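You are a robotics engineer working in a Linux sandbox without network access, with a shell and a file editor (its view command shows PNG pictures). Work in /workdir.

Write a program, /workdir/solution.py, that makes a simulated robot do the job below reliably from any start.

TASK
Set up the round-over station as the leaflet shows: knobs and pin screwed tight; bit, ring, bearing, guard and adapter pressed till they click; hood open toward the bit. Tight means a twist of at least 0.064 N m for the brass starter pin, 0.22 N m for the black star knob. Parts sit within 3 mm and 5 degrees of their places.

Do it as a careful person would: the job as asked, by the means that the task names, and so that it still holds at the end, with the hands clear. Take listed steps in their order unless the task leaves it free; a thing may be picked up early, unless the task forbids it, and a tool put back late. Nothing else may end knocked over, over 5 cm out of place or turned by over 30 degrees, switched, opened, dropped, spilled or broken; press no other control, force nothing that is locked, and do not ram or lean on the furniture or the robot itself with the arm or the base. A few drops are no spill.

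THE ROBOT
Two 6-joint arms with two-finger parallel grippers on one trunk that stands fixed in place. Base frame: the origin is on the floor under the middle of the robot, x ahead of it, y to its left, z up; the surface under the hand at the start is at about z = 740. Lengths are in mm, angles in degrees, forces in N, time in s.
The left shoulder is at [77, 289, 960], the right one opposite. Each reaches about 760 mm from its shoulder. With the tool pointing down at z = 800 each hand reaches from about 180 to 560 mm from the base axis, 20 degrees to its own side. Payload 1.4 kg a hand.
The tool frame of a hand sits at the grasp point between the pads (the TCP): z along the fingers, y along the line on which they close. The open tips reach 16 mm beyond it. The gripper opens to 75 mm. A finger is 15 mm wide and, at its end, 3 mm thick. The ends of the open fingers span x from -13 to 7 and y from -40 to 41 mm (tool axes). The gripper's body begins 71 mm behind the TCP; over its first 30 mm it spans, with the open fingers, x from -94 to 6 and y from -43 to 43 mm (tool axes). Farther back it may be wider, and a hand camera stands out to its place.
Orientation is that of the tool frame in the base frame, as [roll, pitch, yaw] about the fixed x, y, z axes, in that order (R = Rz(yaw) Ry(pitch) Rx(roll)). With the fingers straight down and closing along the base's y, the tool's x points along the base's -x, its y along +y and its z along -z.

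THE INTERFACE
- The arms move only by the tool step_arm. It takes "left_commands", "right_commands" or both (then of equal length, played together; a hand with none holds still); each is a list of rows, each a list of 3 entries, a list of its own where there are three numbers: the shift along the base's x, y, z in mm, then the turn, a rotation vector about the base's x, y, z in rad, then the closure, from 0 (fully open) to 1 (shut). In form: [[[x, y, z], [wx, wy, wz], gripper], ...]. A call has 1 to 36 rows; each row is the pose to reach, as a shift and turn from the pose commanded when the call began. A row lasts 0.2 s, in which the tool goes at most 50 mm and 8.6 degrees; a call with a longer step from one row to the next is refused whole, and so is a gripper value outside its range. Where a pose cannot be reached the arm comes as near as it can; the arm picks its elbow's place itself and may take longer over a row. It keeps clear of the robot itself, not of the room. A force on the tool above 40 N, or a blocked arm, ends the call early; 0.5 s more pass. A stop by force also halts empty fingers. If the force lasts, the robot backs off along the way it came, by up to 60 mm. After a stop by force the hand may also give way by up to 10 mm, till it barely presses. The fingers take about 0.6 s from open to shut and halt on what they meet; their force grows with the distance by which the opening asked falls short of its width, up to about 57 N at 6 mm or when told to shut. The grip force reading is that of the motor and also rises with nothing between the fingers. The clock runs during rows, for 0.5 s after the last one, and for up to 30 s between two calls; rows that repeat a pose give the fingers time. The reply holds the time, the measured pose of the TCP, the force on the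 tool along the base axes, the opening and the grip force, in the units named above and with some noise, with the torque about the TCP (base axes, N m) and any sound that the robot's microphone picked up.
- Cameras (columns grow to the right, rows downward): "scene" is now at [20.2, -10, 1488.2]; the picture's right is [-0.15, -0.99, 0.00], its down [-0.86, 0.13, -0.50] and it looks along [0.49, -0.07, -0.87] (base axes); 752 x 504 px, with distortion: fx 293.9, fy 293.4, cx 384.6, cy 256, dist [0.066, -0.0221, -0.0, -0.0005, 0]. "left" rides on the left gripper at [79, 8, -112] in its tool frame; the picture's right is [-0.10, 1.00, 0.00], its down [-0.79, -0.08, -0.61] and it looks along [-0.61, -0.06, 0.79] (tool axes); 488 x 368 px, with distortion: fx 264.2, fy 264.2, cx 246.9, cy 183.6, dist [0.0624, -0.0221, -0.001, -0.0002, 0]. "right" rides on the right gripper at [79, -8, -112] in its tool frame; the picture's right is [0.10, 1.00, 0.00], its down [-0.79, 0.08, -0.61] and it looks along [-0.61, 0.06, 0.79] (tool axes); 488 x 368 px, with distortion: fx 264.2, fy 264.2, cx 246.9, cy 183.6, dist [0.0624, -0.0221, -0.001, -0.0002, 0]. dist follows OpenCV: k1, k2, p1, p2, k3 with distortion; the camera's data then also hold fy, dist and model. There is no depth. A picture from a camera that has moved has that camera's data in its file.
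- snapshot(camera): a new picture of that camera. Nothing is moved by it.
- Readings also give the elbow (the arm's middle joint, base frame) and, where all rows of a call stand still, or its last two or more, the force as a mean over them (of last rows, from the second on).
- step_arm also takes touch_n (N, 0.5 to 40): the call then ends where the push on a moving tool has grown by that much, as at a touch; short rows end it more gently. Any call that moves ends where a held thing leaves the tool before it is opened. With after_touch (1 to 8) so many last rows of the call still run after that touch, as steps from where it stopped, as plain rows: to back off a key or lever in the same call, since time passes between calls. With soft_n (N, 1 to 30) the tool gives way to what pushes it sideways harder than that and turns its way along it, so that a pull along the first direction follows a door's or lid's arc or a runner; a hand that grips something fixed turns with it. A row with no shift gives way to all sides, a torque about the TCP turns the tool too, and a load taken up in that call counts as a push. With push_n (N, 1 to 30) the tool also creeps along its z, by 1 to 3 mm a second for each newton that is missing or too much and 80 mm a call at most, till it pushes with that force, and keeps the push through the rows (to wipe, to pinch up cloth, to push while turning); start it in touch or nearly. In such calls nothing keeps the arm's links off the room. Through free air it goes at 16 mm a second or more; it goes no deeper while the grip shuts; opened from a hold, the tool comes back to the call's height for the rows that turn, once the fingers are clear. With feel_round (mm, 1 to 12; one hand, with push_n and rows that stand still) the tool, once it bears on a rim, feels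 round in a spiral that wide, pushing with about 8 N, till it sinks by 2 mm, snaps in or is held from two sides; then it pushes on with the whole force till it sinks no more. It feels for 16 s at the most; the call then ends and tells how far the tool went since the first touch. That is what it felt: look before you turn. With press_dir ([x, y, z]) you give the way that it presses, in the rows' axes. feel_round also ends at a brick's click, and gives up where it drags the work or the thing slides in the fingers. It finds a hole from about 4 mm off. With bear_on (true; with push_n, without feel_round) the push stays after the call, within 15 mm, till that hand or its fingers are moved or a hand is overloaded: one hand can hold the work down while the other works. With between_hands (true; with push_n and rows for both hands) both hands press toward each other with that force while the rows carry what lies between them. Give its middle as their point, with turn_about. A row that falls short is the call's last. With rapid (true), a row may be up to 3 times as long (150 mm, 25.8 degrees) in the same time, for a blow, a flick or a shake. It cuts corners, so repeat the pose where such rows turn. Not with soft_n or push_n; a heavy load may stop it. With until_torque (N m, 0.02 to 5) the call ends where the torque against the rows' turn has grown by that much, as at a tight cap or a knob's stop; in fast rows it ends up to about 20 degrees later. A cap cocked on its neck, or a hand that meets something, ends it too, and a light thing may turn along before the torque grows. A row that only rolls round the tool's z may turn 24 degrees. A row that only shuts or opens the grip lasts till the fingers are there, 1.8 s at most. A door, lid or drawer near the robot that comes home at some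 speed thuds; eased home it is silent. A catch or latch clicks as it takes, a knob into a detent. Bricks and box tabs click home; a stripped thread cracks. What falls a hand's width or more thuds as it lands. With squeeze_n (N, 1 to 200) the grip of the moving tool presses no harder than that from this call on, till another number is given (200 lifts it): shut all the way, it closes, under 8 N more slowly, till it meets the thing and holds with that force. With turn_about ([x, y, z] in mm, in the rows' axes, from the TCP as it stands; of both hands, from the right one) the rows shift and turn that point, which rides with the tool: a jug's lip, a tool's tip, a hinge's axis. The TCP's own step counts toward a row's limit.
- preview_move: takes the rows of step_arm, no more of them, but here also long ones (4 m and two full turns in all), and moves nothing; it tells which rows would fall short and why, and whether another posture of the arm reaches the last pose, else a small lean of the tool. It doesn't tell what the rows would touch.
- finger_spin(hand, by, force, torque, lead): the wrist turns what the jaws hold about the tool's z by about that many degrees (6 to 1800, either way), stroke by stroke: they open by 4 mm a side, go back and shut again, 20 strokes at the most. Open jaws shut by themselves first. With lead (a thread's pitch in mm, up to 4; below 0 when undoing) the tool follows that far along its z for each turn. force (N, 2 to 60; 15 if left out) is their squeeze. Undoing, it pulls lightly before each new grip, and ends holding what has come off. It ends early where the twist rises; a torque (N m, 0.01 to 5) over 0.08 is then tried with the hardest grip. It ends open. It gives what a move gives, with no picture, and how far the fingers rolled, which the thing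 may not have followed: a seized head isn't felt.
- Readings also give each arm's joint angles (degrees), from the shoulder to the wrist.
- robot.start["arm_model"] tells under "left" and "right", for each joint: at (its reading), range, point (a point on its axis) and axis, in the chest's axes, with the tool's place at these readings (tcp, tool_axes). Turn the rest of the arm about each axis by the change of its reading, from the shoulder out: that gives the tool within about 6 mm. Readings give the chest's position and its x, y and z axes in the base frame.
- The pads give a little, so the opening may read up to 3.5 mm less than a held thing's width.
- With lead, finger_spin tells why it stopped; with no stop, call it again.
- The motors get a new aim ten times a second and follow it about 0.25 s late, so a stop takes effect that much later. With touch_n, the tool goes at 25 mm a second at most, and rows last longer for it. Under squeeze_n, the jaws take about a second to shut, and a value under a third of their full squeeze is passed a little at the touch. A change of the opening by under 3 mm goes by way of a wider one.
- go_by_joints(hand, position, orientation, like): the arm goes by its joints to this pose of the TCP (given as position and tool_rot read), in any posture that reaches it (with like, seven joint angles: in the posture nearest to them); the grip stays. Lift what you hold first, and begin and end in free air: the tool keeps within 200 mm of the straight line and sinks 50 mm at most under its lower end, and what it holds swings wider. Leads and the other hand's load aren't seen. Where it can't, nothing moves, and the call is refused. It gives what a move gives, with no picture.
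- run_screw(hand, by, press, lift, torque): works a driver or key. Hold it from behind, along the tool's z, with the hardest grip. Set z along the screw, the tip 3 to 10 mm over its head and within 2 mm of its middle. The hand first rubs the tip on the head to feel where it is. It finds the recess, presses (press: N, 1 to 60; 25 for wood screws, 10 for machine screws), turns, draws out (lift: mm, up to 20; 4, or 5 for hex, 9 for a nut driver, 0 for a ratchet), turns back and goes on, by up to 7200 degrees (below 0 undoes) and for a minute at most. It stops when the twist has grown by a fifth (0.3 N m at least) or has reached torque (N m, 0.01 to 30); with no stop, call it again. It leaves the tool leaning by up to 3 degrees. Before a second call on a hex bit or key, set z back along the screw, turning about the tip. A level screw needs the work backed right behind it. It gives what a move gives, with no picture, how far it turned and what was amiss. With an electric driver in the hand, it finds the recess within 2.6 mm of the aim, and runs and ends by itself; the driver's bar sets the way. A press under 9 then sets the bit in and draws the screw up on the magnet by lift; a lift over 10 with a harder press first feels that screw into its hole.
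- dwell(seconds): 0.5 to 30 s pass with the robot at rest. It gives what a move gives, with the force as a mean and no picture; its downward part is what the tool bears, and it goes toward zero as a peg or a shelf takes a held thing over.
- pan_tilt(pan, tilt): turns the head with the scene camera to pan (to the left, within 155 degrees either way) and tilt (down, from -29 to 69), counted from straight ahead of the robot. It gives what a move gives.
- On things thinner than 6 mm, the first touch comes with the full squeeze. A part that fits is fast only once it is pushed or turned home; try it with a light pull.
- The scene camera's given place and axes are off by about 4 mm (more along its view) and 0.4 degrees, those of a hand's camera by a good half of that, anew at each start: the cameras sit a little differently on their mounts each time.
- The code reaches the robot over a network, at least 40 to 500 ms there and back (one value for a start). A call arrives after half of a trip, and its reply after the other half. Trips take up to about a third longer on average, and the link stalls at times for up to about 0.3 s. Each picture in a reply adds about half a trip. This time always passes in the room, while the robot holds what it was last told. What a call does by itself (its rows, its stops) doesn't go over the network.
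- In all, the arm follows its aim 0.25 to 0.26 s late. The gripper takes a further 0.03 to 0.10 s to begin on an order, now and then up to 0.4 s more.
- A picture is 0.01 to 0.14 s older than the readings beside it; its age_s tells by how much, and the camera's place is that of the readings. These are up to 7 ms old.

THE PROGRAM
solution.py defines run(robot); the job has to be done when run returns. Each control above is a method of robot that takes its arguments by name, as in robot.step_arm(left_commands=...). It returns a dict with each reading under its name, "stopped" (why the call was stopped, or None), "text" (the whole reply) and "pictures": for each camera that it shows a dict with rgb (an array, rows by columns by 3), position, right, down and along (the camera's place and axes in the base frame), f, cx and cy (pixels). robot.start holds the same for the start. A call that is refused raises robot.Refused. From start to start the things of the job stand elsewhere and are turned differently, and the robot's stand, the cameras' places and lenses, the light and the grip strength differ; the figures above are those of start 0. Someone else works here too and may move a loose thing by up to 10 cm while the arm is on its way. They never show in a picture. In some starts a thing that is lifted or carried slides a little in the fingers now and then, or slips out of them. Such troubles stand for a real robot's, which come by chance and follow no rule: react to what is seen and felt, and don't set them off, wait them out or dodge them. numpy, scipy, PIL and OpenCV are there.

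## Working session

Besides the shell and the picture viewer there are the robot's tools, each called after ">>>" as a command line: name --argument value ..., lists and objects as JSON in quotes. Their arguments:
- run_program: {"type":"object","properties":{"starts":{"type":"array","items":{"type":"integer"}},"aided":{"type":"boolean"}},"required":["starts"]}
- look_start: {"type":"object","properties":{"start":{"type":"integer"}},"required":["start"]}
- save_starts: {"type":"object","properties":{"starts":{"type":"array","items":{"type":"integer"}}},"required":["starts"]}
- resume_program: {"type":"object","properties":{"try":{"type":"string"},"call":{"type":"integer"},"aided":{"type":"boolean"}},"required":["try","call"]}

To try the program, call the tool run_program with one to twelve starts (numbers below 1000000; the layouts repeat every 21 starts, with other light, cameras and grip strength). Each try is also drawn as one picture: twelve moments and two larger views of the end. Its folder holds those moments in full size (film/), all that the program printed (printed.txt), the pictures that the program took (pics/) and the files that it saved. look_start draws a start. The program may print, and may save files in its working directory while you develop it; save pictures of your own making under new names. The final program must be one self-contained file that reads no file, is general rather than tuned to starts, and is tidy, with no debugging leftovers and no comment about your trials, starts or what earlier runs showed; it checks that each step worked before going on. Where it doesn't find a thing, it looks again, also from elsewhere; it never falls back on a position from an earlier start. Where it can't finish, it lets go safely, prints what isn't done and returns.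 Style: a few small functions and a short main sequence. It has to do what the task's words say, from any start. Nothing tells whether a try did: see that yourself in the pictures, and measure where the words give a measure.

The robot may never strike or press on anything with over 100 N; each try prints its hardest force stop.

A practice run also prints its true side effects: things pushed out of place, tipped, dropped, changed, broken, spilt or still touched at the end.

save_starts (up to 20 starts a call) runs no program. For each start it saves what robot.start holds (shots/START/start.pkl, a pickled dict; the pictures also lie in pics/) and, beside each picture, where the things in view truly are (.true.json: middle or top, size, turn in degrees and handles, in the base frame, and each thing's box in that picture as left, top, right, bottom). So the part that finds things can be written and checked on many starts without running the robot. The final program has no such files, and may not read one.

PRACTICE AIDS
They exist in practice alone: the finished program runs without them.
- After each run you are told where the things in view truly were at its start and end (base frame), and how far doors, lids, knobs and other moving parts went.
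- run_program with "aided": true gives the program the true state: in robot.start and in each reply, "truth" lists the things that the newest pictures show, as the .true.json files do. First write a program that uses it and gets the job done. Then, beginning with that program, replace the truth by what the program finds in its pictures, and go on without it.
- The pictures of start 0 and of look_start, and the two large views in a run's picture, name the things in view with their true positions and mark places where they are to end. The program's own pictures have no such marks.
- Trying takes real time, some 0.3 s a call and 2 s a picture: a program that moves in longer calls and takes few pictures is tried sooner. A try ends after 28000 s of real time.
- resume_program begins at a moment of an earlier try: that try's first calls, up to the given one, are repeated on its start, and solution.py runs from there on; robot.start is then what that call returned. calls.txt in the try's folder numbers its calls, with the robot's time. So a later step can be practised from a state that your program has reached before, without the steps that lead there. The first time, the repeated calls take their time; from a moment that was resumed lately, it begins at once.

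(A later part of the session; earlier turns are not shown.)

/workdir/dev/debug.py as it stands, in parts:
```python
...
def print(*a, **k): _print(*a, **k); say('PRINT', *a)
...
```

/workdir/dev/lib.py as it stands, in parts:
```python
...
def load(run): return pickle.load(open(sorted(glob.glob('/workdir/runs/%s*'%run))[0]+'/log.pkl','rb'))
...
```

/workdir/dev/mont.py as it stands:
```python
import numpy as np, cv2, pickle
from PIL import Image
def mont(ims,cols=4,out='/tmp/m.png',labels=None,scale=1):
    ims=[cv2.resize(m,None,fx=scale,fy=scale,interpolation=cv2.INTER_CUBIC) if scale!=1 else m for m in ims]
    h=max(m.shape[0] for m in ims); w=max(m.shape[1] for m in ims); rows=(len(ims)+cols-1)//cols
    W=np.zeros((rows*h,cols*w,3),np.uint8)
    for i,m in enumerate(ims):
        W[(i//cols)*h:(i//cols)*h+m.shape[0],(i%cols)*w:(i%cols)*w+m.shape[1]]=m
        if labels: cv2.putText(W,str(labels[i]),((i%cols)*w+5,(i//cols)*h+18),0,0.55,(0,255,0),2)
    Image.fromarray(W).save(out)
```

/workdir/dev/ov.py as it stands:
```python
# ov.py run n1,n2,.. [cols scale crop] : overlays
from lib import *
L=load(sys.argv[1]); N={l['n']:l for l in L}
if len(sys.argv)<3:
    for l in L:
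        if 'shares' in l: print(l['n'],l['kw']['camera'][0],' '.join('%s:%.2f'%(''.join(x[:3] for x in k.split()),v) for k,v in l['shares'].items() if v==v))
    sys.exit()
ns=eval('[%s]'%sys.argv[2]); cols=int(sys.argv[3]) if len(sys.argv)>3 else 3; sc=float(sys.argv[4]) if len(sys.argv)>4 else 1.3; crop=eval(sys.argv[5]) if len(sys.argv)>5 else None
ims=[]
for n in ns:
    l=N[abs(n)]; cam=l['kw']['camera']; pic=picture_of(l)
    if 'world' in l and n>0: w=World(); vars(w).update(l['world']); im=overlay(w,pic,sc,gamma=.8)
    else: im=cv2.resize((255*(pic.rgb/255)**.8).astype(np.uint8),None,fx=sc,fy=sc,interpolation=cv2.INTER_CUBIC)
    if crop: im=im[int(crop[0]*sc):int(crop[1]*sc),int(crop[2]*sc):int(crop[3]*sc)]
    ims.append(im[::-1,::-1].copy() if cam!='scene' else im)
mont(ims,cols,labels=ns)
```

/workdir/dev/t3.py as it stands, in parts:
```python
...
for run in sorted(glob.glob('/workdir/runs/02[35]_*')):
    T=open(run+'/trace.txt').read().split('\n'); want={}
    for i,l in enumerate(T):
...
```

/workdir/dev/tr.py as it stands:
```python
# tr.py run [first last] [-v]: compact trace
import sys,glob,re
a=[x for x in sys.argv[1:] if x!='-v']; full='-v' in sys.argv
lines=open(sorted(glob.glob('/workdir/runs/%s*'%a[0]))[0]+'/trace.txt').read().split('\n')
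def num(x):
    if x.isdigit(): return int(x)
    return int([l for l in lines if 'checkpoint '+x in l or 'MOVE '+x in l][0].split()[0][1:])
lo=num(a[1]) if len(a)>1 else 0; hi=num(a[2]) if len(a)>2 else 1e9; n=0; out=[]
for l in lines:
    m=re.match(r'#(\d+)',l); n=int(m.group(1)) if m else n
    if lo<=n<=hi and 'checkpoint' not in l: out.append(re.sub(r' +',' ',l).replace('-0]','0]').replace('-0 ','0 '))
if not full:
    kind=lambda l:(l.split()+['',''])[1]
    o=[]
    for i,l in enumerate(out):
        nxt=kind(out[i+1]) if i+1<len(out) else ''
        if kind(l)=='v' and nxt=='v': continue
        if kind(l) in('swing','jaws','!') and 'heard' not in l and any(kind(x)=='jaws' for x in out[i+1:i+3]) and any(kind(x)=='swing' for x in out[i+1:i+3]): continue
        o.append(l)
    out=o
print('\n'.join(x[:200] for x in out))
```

```bash
cd /workdir/dev; python3 tr.py 026_start136 hood 9999 | head -90
```

```text
#548 look plate 0.79 right knob 0.85 (504.1 -127.5 785.4 y-88.9 t1.0) <508 70 814 y-29 t0> <508 -130 814 y-52 t0>
#550 look plate 0.89 hood 0.80 (321.4 -215.8 740.0 y-170.9 t0.0) <325 -217 767 y8 t0>
#554 look plate 0.82 hood 0.73 (321.2 -215.9 740.0 y-171.3 t0.0) <325 -217 767 y8 t0>
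#554 wall (321.2 -215.9 740.0 y-81.3 t0.0) 0.24
#558 look plate 0.84 hood 0.80 (321.4 -215.9 740.0 y-171.2 t0.0) <325 -217 767 y8 t0>
#558 wall (321.4 -215.9 740.0 y98.8 t0.0) 0.26
#562 look plate 0.80 hood 0.73 (321.3 -215.9 740.0 y-171.2 t0.0) <325 -217 767 y8 t0>
#562 wall (321.3 -215.9 740.0 y-81.2 t0.0) 0.21
#562 MOVE hood right (320.5 -210.8 795.3 y-81.2 t20.0) > fence True (491.8 -34.1 835.3 y90.1 t19.9)
#566 look plate 0.86 hood 0.74 (320.9 -216.3 740.2 y-171.4 t0.2) <325 -217 767 y8 t0>
#567 v [-0.1 1.4 22.1|0.3 -0.1 1.1] [0 0 0]
#568 look plate 0.98 hood 0.75 (320.9 -216.2 740.1 y-171.4 t0.2) <325 -217 767 y8 t0>
#571 v [0.5 0.5 -0.2|0.0 -0.1 -0.1] [0 0 1]
#572 jaws 30.6 [1 0 5]
#574 look plate 0.98 hood 0.89 (320.7 -215.9 777.1 y-171.6 t0.9) <325 -217 804 y8 t0>
#574 insert
#578 look plate 0.84 hood 0.80 (502.0 -33.3 817.1 y0.7 t0.9) <507 -34 845 y-179 t1>
#581 v [1.9 1.3 14.0|0.2 -0.3 0.5] [1 0 -2]
#582 look plate 0.80 hood 0.75 (507.1 -27.4 793.1 y0.7 t0.2) <512 -28 820 y-179 t1>
#593 v [1.5 -0.6 -0.5|0.0 0.0 -0.2] [2 1 8]
#594 look plate 0.80 hood 0.73 (491.5 -28.8 780.5 y-0.2 t2.3) <498 -30 808 y-180 t3>
#594 let_go
#596 jaws 40.8 [2 1 3]
#596 leave
#598 look plate 0.87 hood 0.76 (491.8 -28.5 779.5 y0.1 t0.9) <496 -30 807 y-180 t0>
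#598 MOVE adapter right (535.2 -210.0 785.3 y84.0 t20.0) > hood True (487.8 -31.6 860.3 y36.2 t19.9)
#600 look plate 0.87 adapter 0.73 (537.3 -207.1 740.0 y-0.3 t0.0) <542 -208 762 y-17 t0>
#602 v [1.7 1.4 22.7|0.1 -0.2 0.7] [0 0 1]
#603 look plate 0.92 adapter 0.78 (537.3 -207.2 740.1 y0.3 t0.0) <542 -208 762 y-17 t0>
#606 v [0.1 -0.0 -0.4|0.1 -0.1 -0.0] [0 0 1]
#607 jaws 33.3 [1 0 4]
#609 look plate 0.89 adapter 0.80 (535.7 -209.2 772.6 y0.3 t1.1) <540 -210 794 y-18 t0>
#609 insert
#611 look plate 0.86 adapter 0.87 (489.9 -30.7 865.3 y-47.3 t1.1) <495 -32 888 y-66 t1>
#612 v [-0.9 -1.3 26.5|-0.3 0.5 0.1] [3 2 0]
#613 look plate 0.80 adapter 0.84 (491.4 -30.1 841.1 y-47.5 t0.6) <496 -31 864 y-66 t0>
#628 v [0.1 -0.4 3.8|0.1 -0.1 -0.2] [-1 -1 7]
#629 look plate 0.70 adapter 0.75 (492.0 -28.4 819.4 y-47.9 t0.2) <496 -29 843 y-67 t1>
#629 press
#630 push 8 (487.5 -30.6 863.6 y35.8 t21.1) [0 0 8] <-0.02 0.07 0.00>
#631 ! heard snap
#631 push 12 (487.5 -30.7 858.7 y35.8 t21.1) [-1 -1 11] <-0.03 0.18 0.04>
#631 let_go
#632 jaws 43.4 [0 0 0]
#632 leave
#634 look plate 0.84 adapter 0.79 (492.3 -28.1 815.5 y-47.8 t0.3) <497 -29 839 y-67 t1>
#634 MOVE right featherboard left (586.0 215.4 815.3 y5.8 t40.0) > fence True (447.5 -120.8 859.4 y0.2 t39.9)
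#638 look plate 1.00 holder 0.79 right featherboard 0.84 (593.0 216.2 785.9 y5.9 t0.1) <585 295 786 y6 t0> <594 213 786 y6 t0>
#639 v [0.7 -1.0 23.4|0.0 0.2 -0.0] [0 0 1]
#640 look plate 0.89 holder 0.74 right featherboard 0.87 (593.0 216.1 785.9 y5.9 t0.1) <585 295 786 y6 t0> <594 213 786 y6 t0>
#642 v [-0.4 -0.5 -0.2|0.0 0.2 -0.0] [0 0 1]
#643 jaws 23.2 [0 0 1]
#645 look plate 0.89 right featherboard 0.82 (593.8 215.1 821.1 y6.0 t0.2) <585 295 786 y6 t0> <595 212 820 y6 t1>
#645 insert
#648 look plate 0.87 right featherboard 0.80 (449.5 -120.5 881.1 y0.1 t0.7) <585 295 786 y6 t0> <448 -121 882 y-1 t1>
#650 v [-1.1 1.5 16.1|0.3 0.4 -0.0] [2 -2 0]
#651 look plate 0.79 right featherboard 0.80 (449.3 -119.2 845.0 y0.2 t0.6) <585 295 786 y6 t0> <449 -120 845 y0 t0>
#659 v [1.1 0.7 1.3|-0.1 -0.5 0.3] [0 -2 5]
#660 look plate 0.81 right featherboard 0.86 (455.2 -120.0 829.7 y0.2 t1.2) <585 295 786 y6 t0> <455 -121 830 y0 t1>
#660 let_go
#662 jaws 33.0 [0 0 0]
#662 leave
#664 look plate 0.77 right featherboard 0.89 (454.9 -120.4 829.7 y0.5 t0.4) <585 295 786 y6 t0> <455 -122 830 y0 t0>
#664 MOVE left featherboard left (579.2 297.2 816.3 y5.9 t19.9) > fence True (448.9 63.2 860.1 y0.2 t19.9)
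#666 look plate nan holder 0.51 left featherboard 0.90 (583.8 298.3 786.0 y6.1 t0.2) <585 295 786 y6 t0> <455 -122 830 y0 t0>
#667 v [-2.1 -1.6 21.2|-0.1 0.4 0.3] [3 0 0]
#668 look plate nan holder 0.59 left featherboard 0.86 (583.7 298.3 786.0 y6.1 t0.2) <585 295 786 y6 t0> <455 -122 830 y0 t0>
#671 v [0.4 0.4 0.1|-0.2 0.0 -0.3] [0 0 1]
#672 jaws 23.0 [-3 0 0]
#674 look plate nan left featherboard 0.84 (583.8 297.9 818.4 y5.9 t0.6) <586 295 817 y6 t0> <455 -122 830 y0 t0>
#674 insert
#675 DROPPED left featherboard (457.2 72.1 891.1 y0.2 t1.6)
#675 PRINT Trouble: test drop of the left featherboard.
#675 withdraw
#676 jaws 38.0 [2 -1 0]
#677 locate
#679 look plate 0.83 holder 0.56
#679 search left featherboard True (429.2 155.5 790.9 y134.7 t65.7) <472 156 770 y-174 t90> <455 -122 830 y0 t0> 39/0.77/0.57/429,155,y134,t65 32/0.71/0.47/419,155,y125,t79 30/0.68/0.58/437,152,y153,t
#681 look plate 0.88 holder 0.47
#681 search left featherboard True (465.2 157.2 776.4 y-77.6 t93.0) <472 156 770 y-174 t90> <455 -122 830 y0 t0> 30/0.76/0.44/463,157,y-73,t93 4/0.54/0.40/469,159,y-69,t98 2/0.52/0.49/485,162,y35,t91
#683 look plate 0.75 holder 0.00
#683 search left featherboard True (465.2 153.0 776.2 y-85.4 t89.8) <472 156 770 y-174 t90> <455 -122 830 y0 t0> 53/0.83/0.57/465,153,y-85,t89 32/0.70/0.59/463,151,y-82,t83 18/0.65/0.46/461,143,y-93,t
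#683 PRINT Trouble: no grip brings the left featherboard to its place.
#683 locate
#685 look plate 0.79 holder 0.50
#685 search left featherboard True (465.3 155.2 776.1 y-83.4 t89.6) <472 156 770 y-174 t90> <455 -122 830 y0 t0> 53/0.82/0.58/466,155,y-77,t92 46/0.81/0.53/459,155,y-81,t89 19/0.67/0.59/477,161,y-49,t
#687 look plate 0.77 holder 0.00
#687 search left featherboard True (464.5 153.2 776.0 y-81.5 t91.2) <472 156 770 y-174 t90> <455 -122 830 y0 t0> 62/0.89/0.57/464,153,y-81,t91 32/0.70/0.59/463,152,y-81,t84 32/0.77/0.49/447,143,y179,t
#687 PRINT Trouble: no grip brings the left featherboard to its place.
#687 locateException ignored on flushing sys.stdout:
BrokenPipeError: [Errno 32] Broken pipe
```

```bash
cd /workdir/dev; python3 ov.py 026_start136 "550,554,558,562,-550,-554,-558,-562" 4 1.0; python3 tr.py 026_start137 hood adapter | grep -v " v \[" | cut -c1-170 | head -70
```

```text
#481 look plate 0.84 right knob 0.78 (503.1 -128.9 786.4 y-148.2 t0.3) <508 70 814 y-42 t0> <508 -130 814 y-65 t0>
#483 look plate 0.93 hood 0.72 (299.7 -206.7 740.0 y20.6 t0.0) <304 -208 767 y20 t0>
#487 look plate 0.82 hood 0.92 (299.5 -206.7 740.1 y19.9 t0.0) <304 -208 767 y20 t0>
#487 wall (299.5 -206.7 740.1 y-70.1 t0.0) 0.22
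#491 look plate 0.97 hood 0.77 (299.6 -206.7 740.1 y19.9 t0.0) <304 -208 767 y20 t0>
#491 wall (299.6 -206.7 740.1 y109.9 t0.0) 0.22
#495 look plate 0.81 hood 0.94 (299.5 -206.6 740.1 y19.8 t0.0) <304 -208 767 y20 t0>
#495 wall (299.5 -206.6 740.1 y-70.2 t0.0) 0.22
#495 MOVE hood right (297.6 -210.7 795.2 y64.8 t15.0) > fence True (489.1 -31.9 835.2 y44.8 t15.0)
#499 look plate 0.94 hood 0.80 (299.3 -206.9 740.0 y19.8 t0.4) <304 -208 767 y20 t0>
#501 look plate 0.98 hood 0.82 (299.2 -206.9 739.9 y19.8 t0.5) <304 -208 767 y20 t0>
#505 jaws 30.4 [-1 0 0]
#507 look plate 0.98 hood 0.88 (299.1 -206.8 777.4 y19.7 t0.5) <304 -208 804 y20 t0>
#507 insert
#508 DROPPED hood (486.6 -49.5 873.7 y2.8 t0.5)
#508 PRINT Trouble: test drop of the hood.
#508 withdraw
#509 jaws 48.2 [-1 -1 0]
#510 locate
#512 look plate 0.89 holder 0.71
#512 search hood True (606.0 1.7 822.0 y-48.0 t133.0) <608 -5 797 y141 t67> 47/0.73/0.57/612,7,y-46,t131 46/0.77/0.52/605,1,y-47,t132 36/0.69/0.47/614,-8,y-70,t124
#514 look plate 0.79 holder nan
#514 search hood True (618.1 -21.5 811.8 y-93.8 t123.5) <608 -5 797 y141 t67> 22/0.77/0.54/618,-21,y-93,t123 16/0.67/0.47/604,-22,y-10,t131 14/0.64/0.48/603,-25,y-89,t123
#519 look plate 0.86 holder nan
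#519 search hood True (602.3 35.1 801.1 y4.0 t97.8) <608 -5 797 y141 t67> 29/0.73/0.59/602,35,y3,t97 29/0.69/0.58/608,36,y36,t127 23/0.67/0.68/620,4,y35,t127
#521 look plate 0.88 holder nan
#521 search hood True (625.0 -7.9 788.5 y-171.1 t67.4) <608 -5 797 y141 t67> 71/0.75/0.61/624,-7,y-171,t67 69/0.74/0.63/619,0,y-130,t63 56/0.73/0.58/622,-4,y-112,t80
#526 look plate 0.81 holder nan
#526 search hood True (626.1 -9.6 788.2 y-170.7 t68.3) <608 -5 797 y141 t67> 37/0.77/0.49/626,-9,y-170,t68 33/0.79/0.49/614,-1,y-124,t64 26/0.61/0.53/615,13,y-95,t59
#526 MOVE hood left (578.1 0.8 810.7 y10.4 t37.4) > table False (313.4 7.5 794.0 y75.0 t35.0)
#531 look plate 0.86 hood 0.73 (627.4 -9.6 788.0 y-170.9 t68.4) <608 -5 797 y141 t67>
#534 look plate 0.82 hood 0.74 (627.4 -9.6 788.0 y-170.5 t68.4) <607 -6 797 y140 t66>
#538 jaws 30.1 [0 0 1]
#540 look plate 0.93 hood 0.73 (628.6 -8.9 819.1 y-158.3 t70.4) <608 -8 826 y137 t66>
#540 insert
#543 look plate 0.84 hood 0.63 (312.7 8.0 796.3 y-119.9 t1.1) <316 3 823 y172 t5>
#546 look plate 0.84 hood 0.62 (312.8 5.2 748.8 y-120.1 t0.4) <317 0 775 y172 t6>
#552 look plate 0.84 hood 0.70 (312.4 4.7 744.0 y-119.8 t1.8) <316 -2 771 y172 t7>
#553 let_go
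#555 jaws 40.2 [0 0 -1]
#555 leave
#557 look plate 0.85 hood 0.82 (312.6 3.9 740.8 y-119.7 t3.2) <316 -1 767 y170 t0>
#562 look plate 0.93 hood 0.60 (312.4 3.0 740.2 y-119.8 t2.2) <316 -1 767 y170 t0>
#564 look plate 0.92 hood 0.65 (310.6 -0.3 740.3 y-110.5 t1.1) <316 -1 767 y170 t0>
#564 wall (310.6 -0.3 740.3 y69.5 t1.1) 0.23
#568 look plate 0.89 hood 0.56 (309.7 0.2 740.2 y-107.5 t1.9) <316 -1 767 y170 t0>
#568 wall (309.7 0.2 740.2 y-107.5 t1.9) 0.18
#572 look plate 0.86 hood 0.73 (311.4 -0.4 737.8 y-99.0 t3.8) <316 -1 767 y170 t0>
#572 wall (311.4 -0.4 737.8 y81.0 t3.8) 0.25
#572 MOVE hood right (310.4 -1.8 793.3 y81.3 t16.3) > fence True (491.8 -33.6 835.4 y89.8 t20.0)
#574 look plate 0.88 hood 0.72 (311.5 -1.1 738.9 y-10.1 t2.7) <316 -1 767 y170 t0>
#576 look plate 0.76 hood 0.70 (311.7 -0.8 739.0 y-10.4 t2.4) <316 -1 767 y170 t0>
#580 jaws 30.5 [0 0 1]
#582 look plate 0.88 hood 0.72 (311.6 1.0 775.8 y-10.2 t2.7) <316 0 803 y170 t0>
#582 insert
#584 look plate 0.81 hood 0.75 (503.8 -27.7 818.8 y-1.7 t0.6) <508 -29 846 y178 t3>
#586 look plate 0.86 hood 0.77 (505.4 -27.8 795.6 y-0.9 t0.5) <510 -30 823 y179 t3>
#597 look plate 0.77 hood 0.81 (490.9 -27.5 780.5 y-0.3 t2.1) <497 -31 809 y-180 t3>
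#597 let_go
#599 jaws 40.8 [-3 -2 0]
#599 leave
#601 look plate 0.88 hood 0.98 (492.1 -28.8 780.2 y-0.2 t0.2) <497 -30 807 y-180 t0>
#601 MOVE adapter right (530.3 -228.1 785.3 y11.9 t20.0) > hood True (487.7 -31.5 860.4 y35.8 t20.0)
```

View /tmp/m.png

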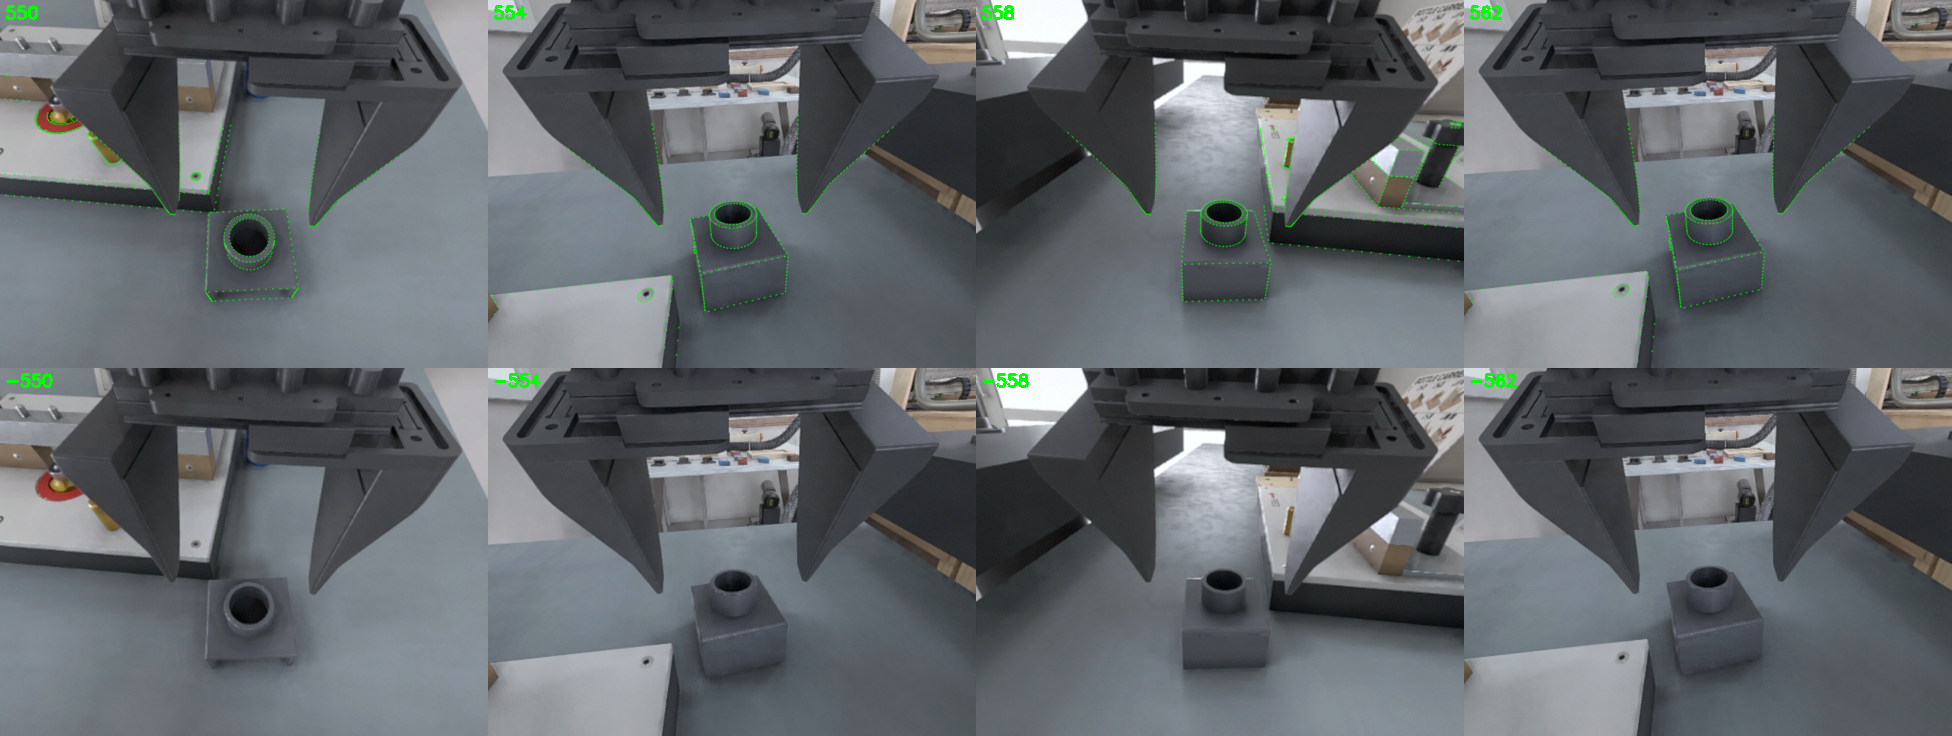

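```bash
cd /workdir/dev; python3 tr.py 026_start134 fence 9999 | cut -c1-190 | head -80
```

```text
#360 look plate 0.87 pin 0.94 (389.3 -89.9 780.2 y-35.9 t1.3) <390 -95 791 y149 t0>
#360 MOVE fence right (468.4 -388.5 785.6 y-2.7 t10.0) > plate True (456.5 -51.6 825.3 y-88.8 t10.0)
#362 look plate 0.92 fence 0.90 (445.7 -334.8 740.0 y87.1 t0.0) <440 -359 769 y86 t0>
#363 v [-2.6 -1.2 22.4|0.3 0.9 0.3] [-3 1 0]
#364 look plate nan fence 0.90 (447.1 -333.7 740.1 y87.1 t0.5) <440 -359 769 y86 t0>
#367 v [-0.6 0.1 0.3|0.2 -0.1 0.2] [0 0 0]
#368 jaws 17.8 [-3 1 1]
#370 look plate nan fence 0.84 (458.1 -335.9 751.5 y86.9 t1.5) <451 -360 778 y86 t1>
#370 PRINT Trouble: the fence slid in the fingers.
#370 withdraw
#370 put_down
#385 v [6.6 5.0 6.6|0.7 -0.8 -3.2] [10 -4 6]
#386 ! stopped stopped in row 4 (right hand): the force on the tool changed by as muc
#387 jaws 33.6 [1 0 1]
#388 locate
#390 look plate 0.84 holder nan
#390 search fence True (276.8 -299.3 740.0 y39.8 t0.0) <259 -315 769 y38 t0> 144/0.90/0.39/275,-301,y39,t1 71/0.70/0.38/267,-297,y40,t4 53/0.67/0.39/201,-362,y-140,t0
#392 look plate nan holder nan
#392 search fence True (277.9 -299.1 740.1 y39.9 t0.0) <259 -315 769 y38 t0> 158/0.95/0.39/277,-299,y39,t0 39/0.62/0.39/273,-301,y41,t2 14/0.54/0.39/315,-343,y39,t0
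#392 MOVE fence right (249.5 -342.2 785.7 y-50.1 t30.0) > plate True (457.0 -38.3 825.2 y-88.8 t30.1)
#395 look plate nan fence 0.90 (277.8 -298.4 740.0 y39.8 t0.0) <259 -315 769 y38 t0>
#397 v [-1.2 0.6 22.4|0.2 0.4 0.1] [0 0 1]
#398 look plate nan fence 0.87 (277.8 -298.4 740.0 y39.7 t0.0) <259 -315 769 y38 t0>
#400 v [-0.0 0.1 0.5|0.1 -0.0 -0.1] [0 0 1]
#401 jaws 18.0 [-1 0 2]
#403 look plate nan fence 0.91 (293.1 -309.5 747.4 y39.9 t2.1) <273 -327 776 y39 t2>
#403 PRINT Trouble: the fence slid in the fingers.
#403 withdraw
#403 put_down
#426 v [-5.6 3.9 -4.9|1.1 2.2 -0.5] [3 -4 7]
#427 ! stopped stopped in row 3 (right hand): the force on the tool changed by as muc
#428 jaws 33.6 [1 0 -1]
#429 locate
#431 look plate 0.88 holder nan
#431 search fence True (275.5 -299.1 740.0 y38.2 t0.0) <257 -314 769 y37 t0> 146/0.90/0.39/275,-299,y38,t0 64/0.68/0.39/272,-303,y37,t3 28/0.58/0.38/266,-300,y38,t3
#432 ! right hand o row 7 (row 7: the arm would meet the robot's body; short by 9.0 mm and 2.0 degrees)
#432 PRINT Trouble: the right hand stopped on its way: out of reach.
#432 locate
#434 look plate 0.87 holder nan
#434 search fence True (274.6 -298.7 740.0 y37.9 t0.0) <257 -314 769 y37 t0> 153/0.91/0.39/274,-298,y37,t0 65/0.70/0.39/197,-359,y-141,t0 49/0.64/0.38/267,-298,y39,t4
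#435 ! right hand o row 6 (row 6: the arm would meet the robot's body; short by 8.0 mm and 2.0 degrees)
#435 PRINT Trouble: the right hand stopped on its way: out of reach.
#435 locate
#437 look plate 0.92 holder nan
#437 search fence True (274.7 -299.0 740.0 y38.0 t0.1) <257 -314 769 y37 t0> 149/0.92/0.39/274,-298,y37,t0 67/0.69/0.39/266,-296,y38,t4 62/0.70/0.39/197,-359,y-141,t0
#438 ! right hand o row 7 (row 7: the arm would meet the robot's body; short by 8.0 mm and 2.0 degrees)
#438 PRINT Trouble: the right hand stopped on its way: out of reach.
#438 PRINT GAVE UP the fence could not be mounted
#438 MOVE left knob left (349.2 255.8 814.5 y-62.7 t14.9) > plate True (499.8 80.1 841.6 y-22.7 t14.9)
#441 look plate 0.84 holder 0.75 left knob 0.86 (351.6 251.6 758.4 y-14.8 t0.1) <360 246 786 y2 t0> <362 166 786 y2 t0>
#442 v [-0.4 1.1 21.1|0.1 0.1 0.2] [0 0 1]
#443 look plate 0.91 holder 0.77 left knob 0.83 (351.7 251.5 758.4 y-14.8 t0.1) <360 246 786 y2 t0> <362 166 786 y2 t0>
#445 v [0.2 -0.5 0.8|0.1 -0.2 -0.3] [0 0 1]
#446 jaws 32.4 [-2 1 3]
#448 look plate 0.93 left knob 0.80 (353.1 250.7 795.8 y-12.8 t0.4) <360 245 823 y2 t0> <362 166 786 y2 t0>
#448 insert
#450 look plate 0.71 left knob 0.83 (504.7 75.3 828.9 y24.7 t0.5) <508 68 857 y39 t1> <362 166 786 y2 t0>
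#451 v [-3.7 0.9 19.5|-0.1 0.8 -0.2] [0 0 0]
#452 look plate 0.67 left knob 0.89 (500.2 78.1 804.7 y24.8 t0.9) <503 70 833 y39 t1> <362 166 786 y2 t0>
#456 v [1.0 -0.1 5.6|0.0 -0.2 0.0] [2 -1 8]
#457 look plate 0.74 left knob 0.89 (504.8 77.7 791.2 y25.2 t0.5) <508 70 820 y40 t0> <362 166 786 y2 t0>
#459 swing 0.12 (505.1 83.7 847.4 y-90.0 t15.9) [-2 0 1] <0.19 0.54 0.09>
#460 thread True [-4 0 -11] 849.3
#460 screw
#525 swing 0.07 (505.9 82.3 844.7 y-109.8 t16.5) [-1 1 3] <0.26 0.63 0.09>
#528 jaws 32.8 [1 0 4]
#529 swing 0.07 (498.9 75.8 845.8 y13.2 t16.0) [-2 2 -2] <-0.13 -0.20 -0.13>
#532 jaws 32.6 [-2 1 0]
#533 ! stopped stopped in row 20 (left hand): the torque grew by the amount asked; th
#533 swing 0.4 (500.7 78.8 842.5 y-2.4 t16.6) [-1 0 3] <0.10 -0.04 0.10>
#533 let_go
#534 jaws 42.4 [1 0 1]
#534 leave
#536 look plate 0.67 left knob 0.87 (505.0 77.9 785.3 y22.8 t0.3) <508 70 814 y40 t0> <362 166 786 y2 t0>
#536 MOVE right knob right (352.5 167.1 814.6 y57.3 t25.0) > plate True (503.5 -124.2 841.5 y25.2 t25.0)
#541 look plate 0.86 holder 0.85 right knob 0.84 (355.8 172.0 758.3 y-14.8 t0.0) <508 70 814 y40 t0> <362 166 786 y2 t0>
#542 v [0.4 -1.0 21.1|-0.3 -0.0 0.1] [0 -1 0]
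#543 look plate 1.00 holder 0.79 right knob 0.85 (355.9 172.0 758.3 y-14.8 t0.1) <508 70 814 y40 t0> <362 166 786 y2 t0>
#545 v [0.4 -0.3 -0.1|-0.0 -0.2 -0.2] [-1 0 0]
#546 jaws 32.3 [-1 -1 3]
```

```bash
cd /workdir/dev; cat lib.py | head -60; python3 - <<'E'
from lib import *
L=load('026_start134'); N={l['n']:l for l in L}
for n in list(range(366,372))+list(range(399,405)):
    r=N[n]['reply']; print(n,N[n]['call'],r['time'],r['right_position'],r['right_tool_rot'],r['right_opening'],r['right_finger_force'],r['right_wrist_force'],r['right_wrist_torque'],r.get('stopped'),r.get('heard'))
E
python3 ov.py 026_start134 "364,370,398,403,-364,-370,-398,-403" 4 1.0
```

```text
import os; os.environ['OMP_NUM_THREADS']='1'; os.environ['OPENBLAS_NUM_THREADS']='1'
import sys,pickle,time,glob,json
sys.path.insert(0,'/workdir/dev')
for f in sorted(glob.glob('/workdir/src/s[0-9]*.py')): exec(compile(open(f).read(),f,'exec'))
from mont import mont
np.set_printoptions(precision=1,suppress=True,linewidth=200)
def tool_of(r,h): return pose(r[h+'_position'],Rotation.from_euler('xyz',r[h+'_tool_rot'],degrees=True).as_rotvec())
def q_of(r,h): return np.radians(np.delete(r[h+'_joint angles'],2))
def overlay(world,pic,scale=2,names=None,gamma=1):
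    im=cv2.resize(pic.rgb,None,fx=scale,fy=scale,interpolation=cv2.INTER_CUBIC).clip(0,255)
    im=(255*(im/255)**gamma).astype(np.uint8)
    e=Edges(world,pic,names or [n for n in world.things if n!='table']+list(HANDS),world.scene(),9000)
    for p,m in zip(e.pixels,e.normals):
        t=m[::-1]*(1,-1)*0.5; a=((p+t+.5)*scale-.5)*16; b=((p-t+.5)*scale-.5)*16
        cv2.line(im,tuple(a.astype(int)),tuple(b.astype(int)),(0,255,0),1,cv2.LINE_AA,4)
    return im
def ps(T): return '(%.1f %.1f %.1f y%.1f t%.1f)'%(*T[:3,3],yaw_of(T)/DEG,tilt_of(T)/DEG)

def load(run): return pickle.load(open(sorted(glob.glob('/workdir/runs/%s*'%run))[0]+'/log.pkl','rb'))
def picture_of(l):
    cam=l['kw']['camera']; d=dict(l['reply']['pictures'][cam])
    if d['rgb'].ndim<3: d['rgb']=cv2.imdecode(d['rgb'],1)
    return Picture(d,cam)
366 step_arm 1049.1 [469.1, -390.5, 794.7] [178.7, -14.3, 179.0] 33.5 0.0 [-1.7, -0.3, 0.2] [0.04, 0.0, 0.04] None None
367 step_arm 1051.2 [468.0, -390.8, 789.9] [178.8, -14.3, 178.8] 33.5 0.1 [-0.5, 0.4, 0.1] [0.04, 0.0, 0.01] None None
368 step_arm 1052.9 [468.3, -390.7, 789.7] [178.9, -14.4, 178.8] 17.8 59.3 [-3.7, 1.1, 0.6] [-0.05, -0.2, 0.08] None None
369 step_arm 1055.9 [473.1, -392.4, 817.7] [179.4, -12.5, 178.5] 17.7 59.0 [2.7, -1.5, -4.7] [-0.08, -0.1, 0.02] None NoneTraceback (most recent call last):
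  File "<stdin>", line 4, in <module>
KeyError: 'time'
```

View /tmp/m.png

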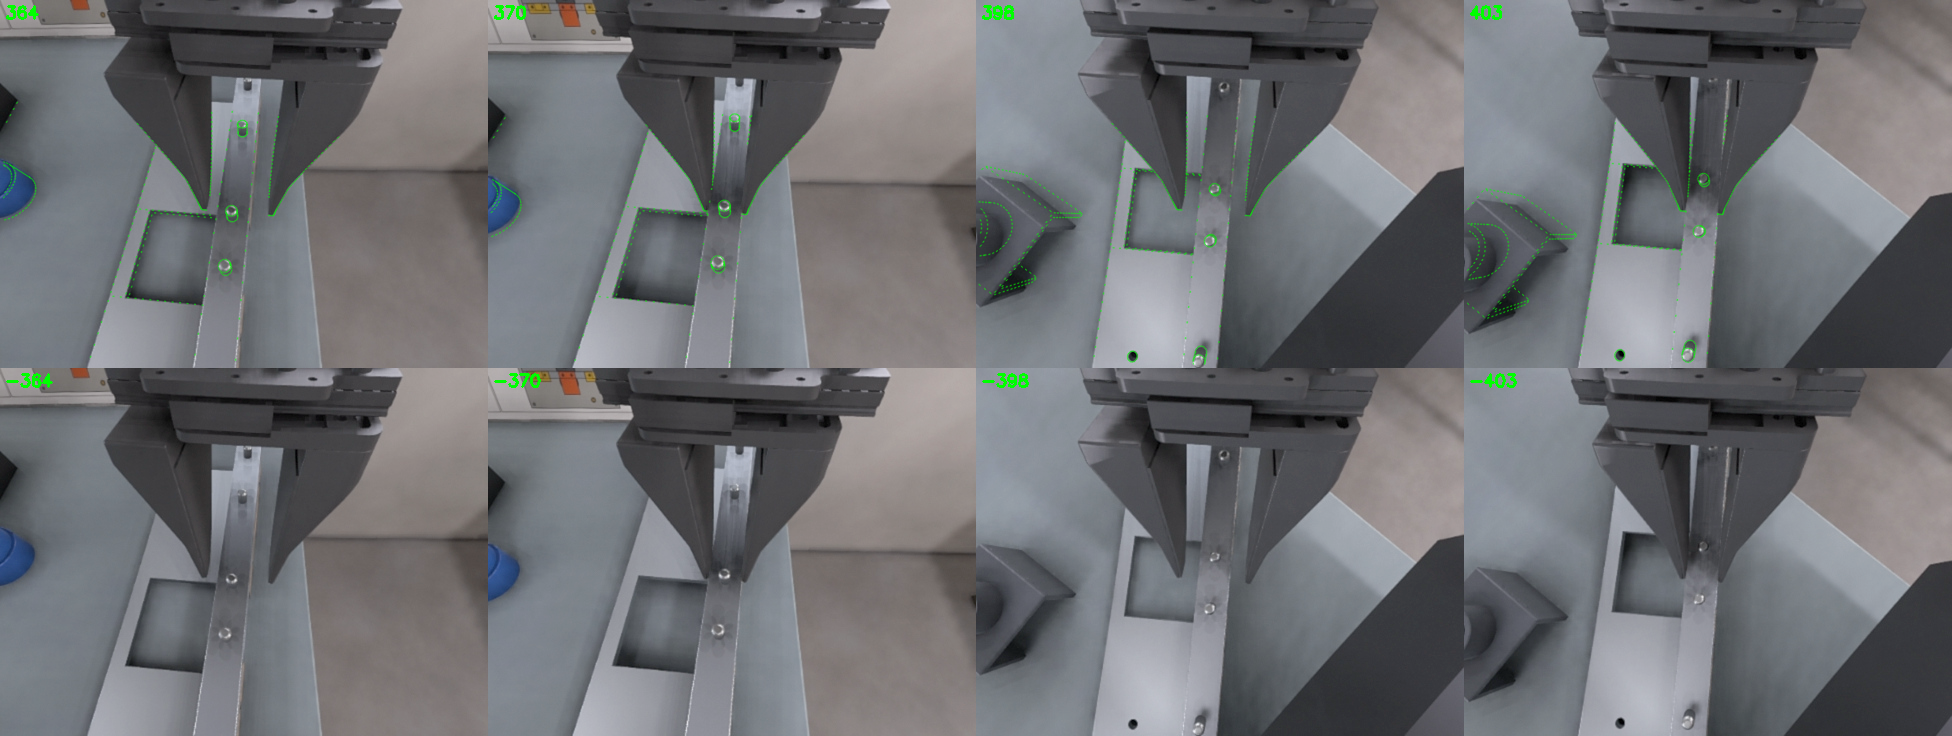

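```bash
cd /workdir/runs; grep -H -E "slid in|slipped out|shifted too far" 0{19,20,21,22,23,24,25,26}*/trace.txt | sed 's/\/trace.txt//' | cut -c1-120; ls | grep -E "^0(19|2)" | wc -l; cd ../dev; python3 - <<'E'
from lib import *
L=load('026_start134'); N={l['n']:l for l in L}
for n in list(range(400,428)):
    r=N[n]['reply']
    if 'time' in r: print(n,r['time'],r['right_position'],r['right_tool_rot'],r['right_opening'],r['right_finger_force'],r['right_wrist_force'],r.get('stopped'),r.get('heard'))
E
```

```text
019_start2:#221 PRINT Trouble: the fence slid in the fingers.
019_start3:#15 PRINT Trouble: the bit slipped out of the fingers.
020_start1:#15 PRINT Trouble: the bit slipped out of the fingers.
020_start12:#42 PRINT Trouble: the bit slid in the fingers.
020_start12:#155 PRINT Trouble: the bit slipped out of the fingers.
022_start1:#132 PRINT Trouble: the pin slipped out of the fingers.
022_start12:#1324 PRINT Trouble: the right knob slipped out of the fingers.
023_start119:#142 PRINT Trouble: the pin slipped out of the fingers.
023_start123:#14 PRINT Trouble: the bit slipped out of the fingers.
023_start123:#326 PRINT Trouble: the pin slipped out of the fingers.
025_start128:#15 PRINT Trouble: the bit slipped out of the fingers.
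025_start128:#64 PRINT Trouble: the bit has shifted too far in the fingers.
026_start134:#370 PRINT Trouble: the fence slid in the fingers.
026_start134:#403 PRINT Trouble: the fence slid in the fingers.
026_start135:#91 PRINT Trouble: the bearing slipped out of the fingers.
026_start139:#549 PRINT Trouble: the hood slid in the fingers.
51
400 1192.0 [243.4, -341.1, 793.5] [-179.2, -34.7, 130.0] 34.4 0.1 [-0.7, 0.0, 1.4] None None
401 1193.6 [243.3, -340.9, 793.3] [-179.1, -34.8, 130.1] 18.0 59.0 [-0.8, 2.3, 2.3] None None
402 1196.7 [252.3, -346.4, 819.2] [179.9, -31.4, 130.6] 17.5 58.9 [-0.4, -0.3, -5.3] None None
404 1204.4 [253.9, -349.1, 856.1] [-179.8, -30.8, 130.3] 17.5 59.1 [0.4, 1.2, -8.9] None None
405 1206.1 [253.7, -348.8, 855.9] [-179.8, -30.8, 130.3] 17.5 58.8 [1.7, -1.0, -7.8] None None
406 1207.7 [253.0, -348.5, 855.2] [-179.7, -31.0, 130.2] 17.5 59.6 [1.6, -0.3, -6.5] None None
407 1209.3 [251.8, -347.5, 853.5] [-179.4, -31.4, 130.0] 17.5 59.2 [1.6, -0.5, -5.6] None None
408 1211.0 [250.1, -346.7, 851.6] [-179.1, -31.9, 129.8] 17.5 59.3 [1.3, -0.1, -6.1] None None
409 1212.7 [248.6, -346.3, 849.3] [-178.9, -32.5, 129.6] 17.5 59.2 [2.0, -0.1, -5.6] None None
410 1214.3 [247.7, -345.8, 848.0] [-178.6, -32.9, 129.5] 17.5 58.5 [1.4, -0.2, -4.7] None None
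411 1216.0 [246.0, -344.6, 846.4] [-178.4, -33.3, 129.5] 17.5 58.6 [2.1, 0.3, -5.1] None None
412 1217.7 [244.3, -344.0, 844.4] [-178.2, -33.8, 129.3] 17.5 58.9 [-0.4, 0.4, -4.6] None None
413 1219.3 [243.6, -343.4, 842.9] [-178.0, -34.3, 129.2] 17.5 58.6 [0.1, 0.0, -3.4] None None
414 1220.9 [242.8, -342.6, 841.3] [-178.1, -34.7, 129.2] 17.5 59.2 [0.0, -0.1, -3.7] None None
415 1222.6 [241.7, -341.8, 839.2] [-178.0, -35.0, 129.2] 17.5 59.0 [-1.2, 0.1, -4.1] None None
416 1224.2 [241.2, -341.5, 837.3] [-177.9, -35.3, 129.0] 17.5 59.5 [0.1, 0.3, -3.5] None None
417 1225.9 [240.2, -340.7, 834.9] [-177.8, -35.6, 129.1] 17.5 59.2 [0.9, -0.9, -2.4] None None
418 1227.5 [239.9, -340.5, 832.2] [-177.7, -35.7, 129.0] 17.5 58.7 [-0.4, -0.2, -3.8] None None
419 1229.2 [240.5, -341.2, 828.6] [-177.8, -35.6, 129.0] 17.5 59.0 [-0.2, -0.3, -2.5] None None
420 1230.9 [240.5, -340.5, 826.0] [-177.8, -35.7, 129.1] 17.5 58.8 [0.2, -0.4, -2.5] None None
421 1232.5 [240.4, -341.2, 822.1] [-177.8, -35.7, 129.0] 17.5 59.3 [0.8, 0.5, -2.9] None None
422 1234.2 [240.8, -341.0, 819.4] [-177.8, -35.6, 129.1] 17.5 59.1 [0.1, -1.3, -3.3] None None
423 1235.9 [240.5, -341.2, 816.8] [-177.8, -35.6, 129.0] 17.5 59.3 [0.1, 0.1, -3.4] None None
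424 1237.6 [239.8, -340.7, 815.0] [-178.0, -35.7, 129.2] 17.5 58.9 [0.9, -1.0, -1.3] None None
425 1239.2 [239.2, -339.8, 814.0] [-178.1, -36.1, 129.4] 17.5 59.8 [2.2, -1.8, 4.0] None None
426 1241.0 [238.6, -338.5, 813.8] [-178.0, -36.9, 129.1] 17.5 59.6 [2.6, -3.9, 7.9] None None
427 1242.4 [238.0, -336.0, 814.2] [-178.0, -38.0, 128.4] 17.5 58.6 [2.0, -1.2, -1.4] stopped in row 3 (right hand): the force on the tool changed by as much as was asked; the commanded pose now lies on the row's line, as far along as the tool got None
```

```bash
cd /workdir/dev; cat slid.py; cat d1.py; cat lay3.py; cat lay.py; tail -n +24 /tmp/l2.txt
```

```text
from lib import *
for d in sorted(glob.glob('/workdir/runs/%s*/log.pkl'%sys.argv[1])):
    L=pickle.load(open(d,'rb')); o=[]; last={}; ff=[]
    for l in L:
        r=l['reply']
        for h in HANDS:
            if r.get(h+'_finger_force',0)>45 : ff.append(r[h+'_finger_force'])
        if 'shares' not in l: continue
        w=World(); vars(w).update(l['world'])
        for n in w.things:
            if w.parent[n] in HANDS:
                T=inv(w.pose(w.parent[n]))@w.pose(n); key=(n,w.rest[n].tobytes()); T0=last.get(key,w.rest[n]); last[key]=T
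                s=step_between(T0,T)
                if norm(s[:3])>2.5 or norm(s[3:])>3*DEG: o.append('#%d %s %s'%(l['n'],n.split()[-1][:4],(s/[1,1,1,DEG,DEG,DEG]).round().astype(int).tolist()))
    print(d.split('/')[3],'grip %d'%np.median(ff or [0]),'; '.join(o).replace(', ',' '))
# practice: let go of some parts on the way, to test the recovery
DROP = []; RNG = []; DONE = ['plate']
CHOICE, COUNT = eval(%r), %d
_send0 = Cell.send
def _send(cell, hand, poses, hold=1, **k):
    held = cell.held(hand); f = sys._getframe(1)
    if held and held[0] in DROP and f.f_code.co_name == 'travel' and f.f_back.f_code.co_name == 'hover':
        name = held[0]; DROP.remove(name); n = int(RNG[0].uniform(.15, .9) * len(poses)) + 1
        if n > 33: _send0(cell, hand, poses[:n - 10], 0); poses = poses[n - 10:]; n = 10
        steps = [step_between(cell.aim[hand], T) for T in poses[:n + 2]]
        rows = [[s[:3].tolist(), s[3:].tolist(), 1.0 if i < n else max(0, 1 - (cell.world.opening[hand] + 8) / 75)] for i, s in enumerate(steps)]
        cell.take(cell.robot.step_arm(**{hand + '_commands': rows})); cell.aim[hand] = poses[len(rows) - 1]; cell.closure[hand] = rows[-1][2]
        cell.world.attach(name, None, NUDGED); say('DROPPED', name, ps(cell.world.pose(name)))
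        raise Lost('test drop of the ' + name)
    return _send0(cell, hand, poses, hold, **k)
Cell.send = _send
_mount1 = mount
def mount(cell, name):
    if not RNG:
        RNG.append(np.random.default_rng(int(abs(sum(cell.robot.start['pictures']['scene']['position'])) * 1000) + %d))
        DROP.extend(RNG[0].choice(CHOICE or list(SEATS), COUNT, replace=False))
    if SEATS[name].base not in DONE: return
    try: _mount1(cell, name); DONE.append(name)
    except Trouble as e: print('GAVE UP', e)
# lay3.py names trials seed: share of dropped poses with a plan
from lay import *
def dropped(n,st,rng):
    s=int(rng.choice([0,1,2,12,5,8])); w=world_of(s)
    for m,seat in SEATS.items():
        if m==n: break
        w.put(m,seat.base,seat.rest,SEATED)
    a,b=w.pose(n)[:2,3],(w.pose(SEATS[n].base)@SEATS[n].rest)[:2,3]
    for _ in range(100):
        p=a+(b-a)*rng.uniform()+rng.normal(size=2)*35; P=surface(w,n,[p]); T=at(*P[0],rng.uniform(-3.14,3.14))@st
        if P[0,2]<785 and clearance(w.scene([n,*HANDS]),carry(T,thing_points(n))).min()>-.5: break
    w.put(n,None,T,LYING); return w,'%d:%d,%d,%d y%d'%(s,*P[0],yaw_of(T@inv(st))/DEG)
if __name__=='__main__':
 for n in sys.argv[1].split(','):
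  n=n.replace('_',' ')
  for i,st in enumerate(stances(kind_of(n))):
    if len(sys.argv)>4 and i not in eval(sys.argv[4]): continue
    out=[]; t=time.time(); rng=np.random.default_rng(int(sys.argv[3]))
    for trial in range(int(sys.argv[2])):
        w,label=dropped(n,st,rng); steps=''
        for k in range(5):
            try: m=next_move(w,n,[])
            except Trouble: steps+='X(%s)'%label; break
            A,B=w.pose(n)@m.hold,w.pose(m.place.base)@m.end@m.hold
            steps+='%d'%GRIPS[kind_of(n)].index(m.grip)+('%+d'%(-np.arcsin(B[2,0])/DEG) if m.final else m.place.base[0].upper())
            w.put(n,m.place.base,m.end,SEATED)
            if m.final: break
        out.append(steps)
    print(n,i,np.round(st[2,:3],1).tolist(),' '.join(out),'%.0fs'%((time.time()-t)/int(sys.argv[2])),flush=True)
from lib import *
PLATE={s:(440,-30) for s in range(21)}; PLATE.update({s:(440,-130) for s in (1,7,15)}); PLATE.update({s:(490,-80) for s in (2,6,16,17)}); PLATE[12]=(490,20)
def truth(s):
    T={}
    for f in glob.glob('/workdir/shots/%d/pics/*.true.json'%s):
        for t in json.load(open(f))['things']: T[t['name']]=t
    return T
def world_of(s):
    T=truth(s); w=World(); P=lambda n: at(*T[n]['centre'][:2],740,(T[n]['yaw']+90)*DEG)
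    for h in HANDS: w.note_arm(h,tool(250,440*side_of(h),1000),joints_for(h,tool(250,440*side_of(h),1000))); w.opening[h]=75
    w.put('plate',None,at(*PLATE[s],779.8),STANDING); w.put('leaflet',None,at(PLATE[s][0]+240,PLATE[s][1],740),STANDING)
    if 'drilled bit holder' in T: H=P('drilled bit holder')
    else: H=P('red insert ring')@at(-23,-40)
    w.put('holder',None,H,STANDING)
    for n,t in ON_HOLDER.items(): w.put(n,'holder',t,SEATED)
    if 'aluminium fence' in T: w.put('fence',None,P('aluminium fence')@at(17.5),STANDING)
    if 'grey dust hood' in T: w.put('hood',None,P('grey dust hood'),STANDING)
    if 'blue hose adapter' in T: w.put('adapter',None,P('blue hose adapter'),STANDING)
    return w
def short(n): return ''.join(x[:3] for x in n.split())
if __name__=='__main__':
  for s in eval(sys.argv[1]):
    w=world_of(s); out=[]; t=time.time(); only=sys.argv[2].split(',') if len(sys.argv)>2 else None
    for n,seat in SEATS.items():
        if n not in w.things: out.append(n+' ?'); w.put(n,seat.base,seat.rest,SEATED); continue
        for k in range(3):
            if only and kind_of(n) not in only: break
            try: m=next_move(w,n,[])
            except Trouble: out.append(short(n)+' XXX'); break
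            A,B=w.pose(n)@m.hold@DOWN,w.pose(m.place.base)@m.end@m.hold@DOWN
            out.append('%s %s p%.0f %.0f>%.0f'%(short(n),m.hand[0],np.arcsin(A[2,0])/DEG,yaw_of(A)/DEG,yaw_of(B)/DEG)+('' if m.final else ' via %s %.0f,%.0f t%.0f'%(m.place.base,*m.end[:2,3],tilt_of(m.end)/DEG)))
            w.put(n,m.place.base,m.end,SEATED)
            if m.final: break
        w.put(n,seat.base,seat.rest,SEATED)
    print(s,' | '.join(out),'%.0fs'%(time.time()-t),flush=True)
```

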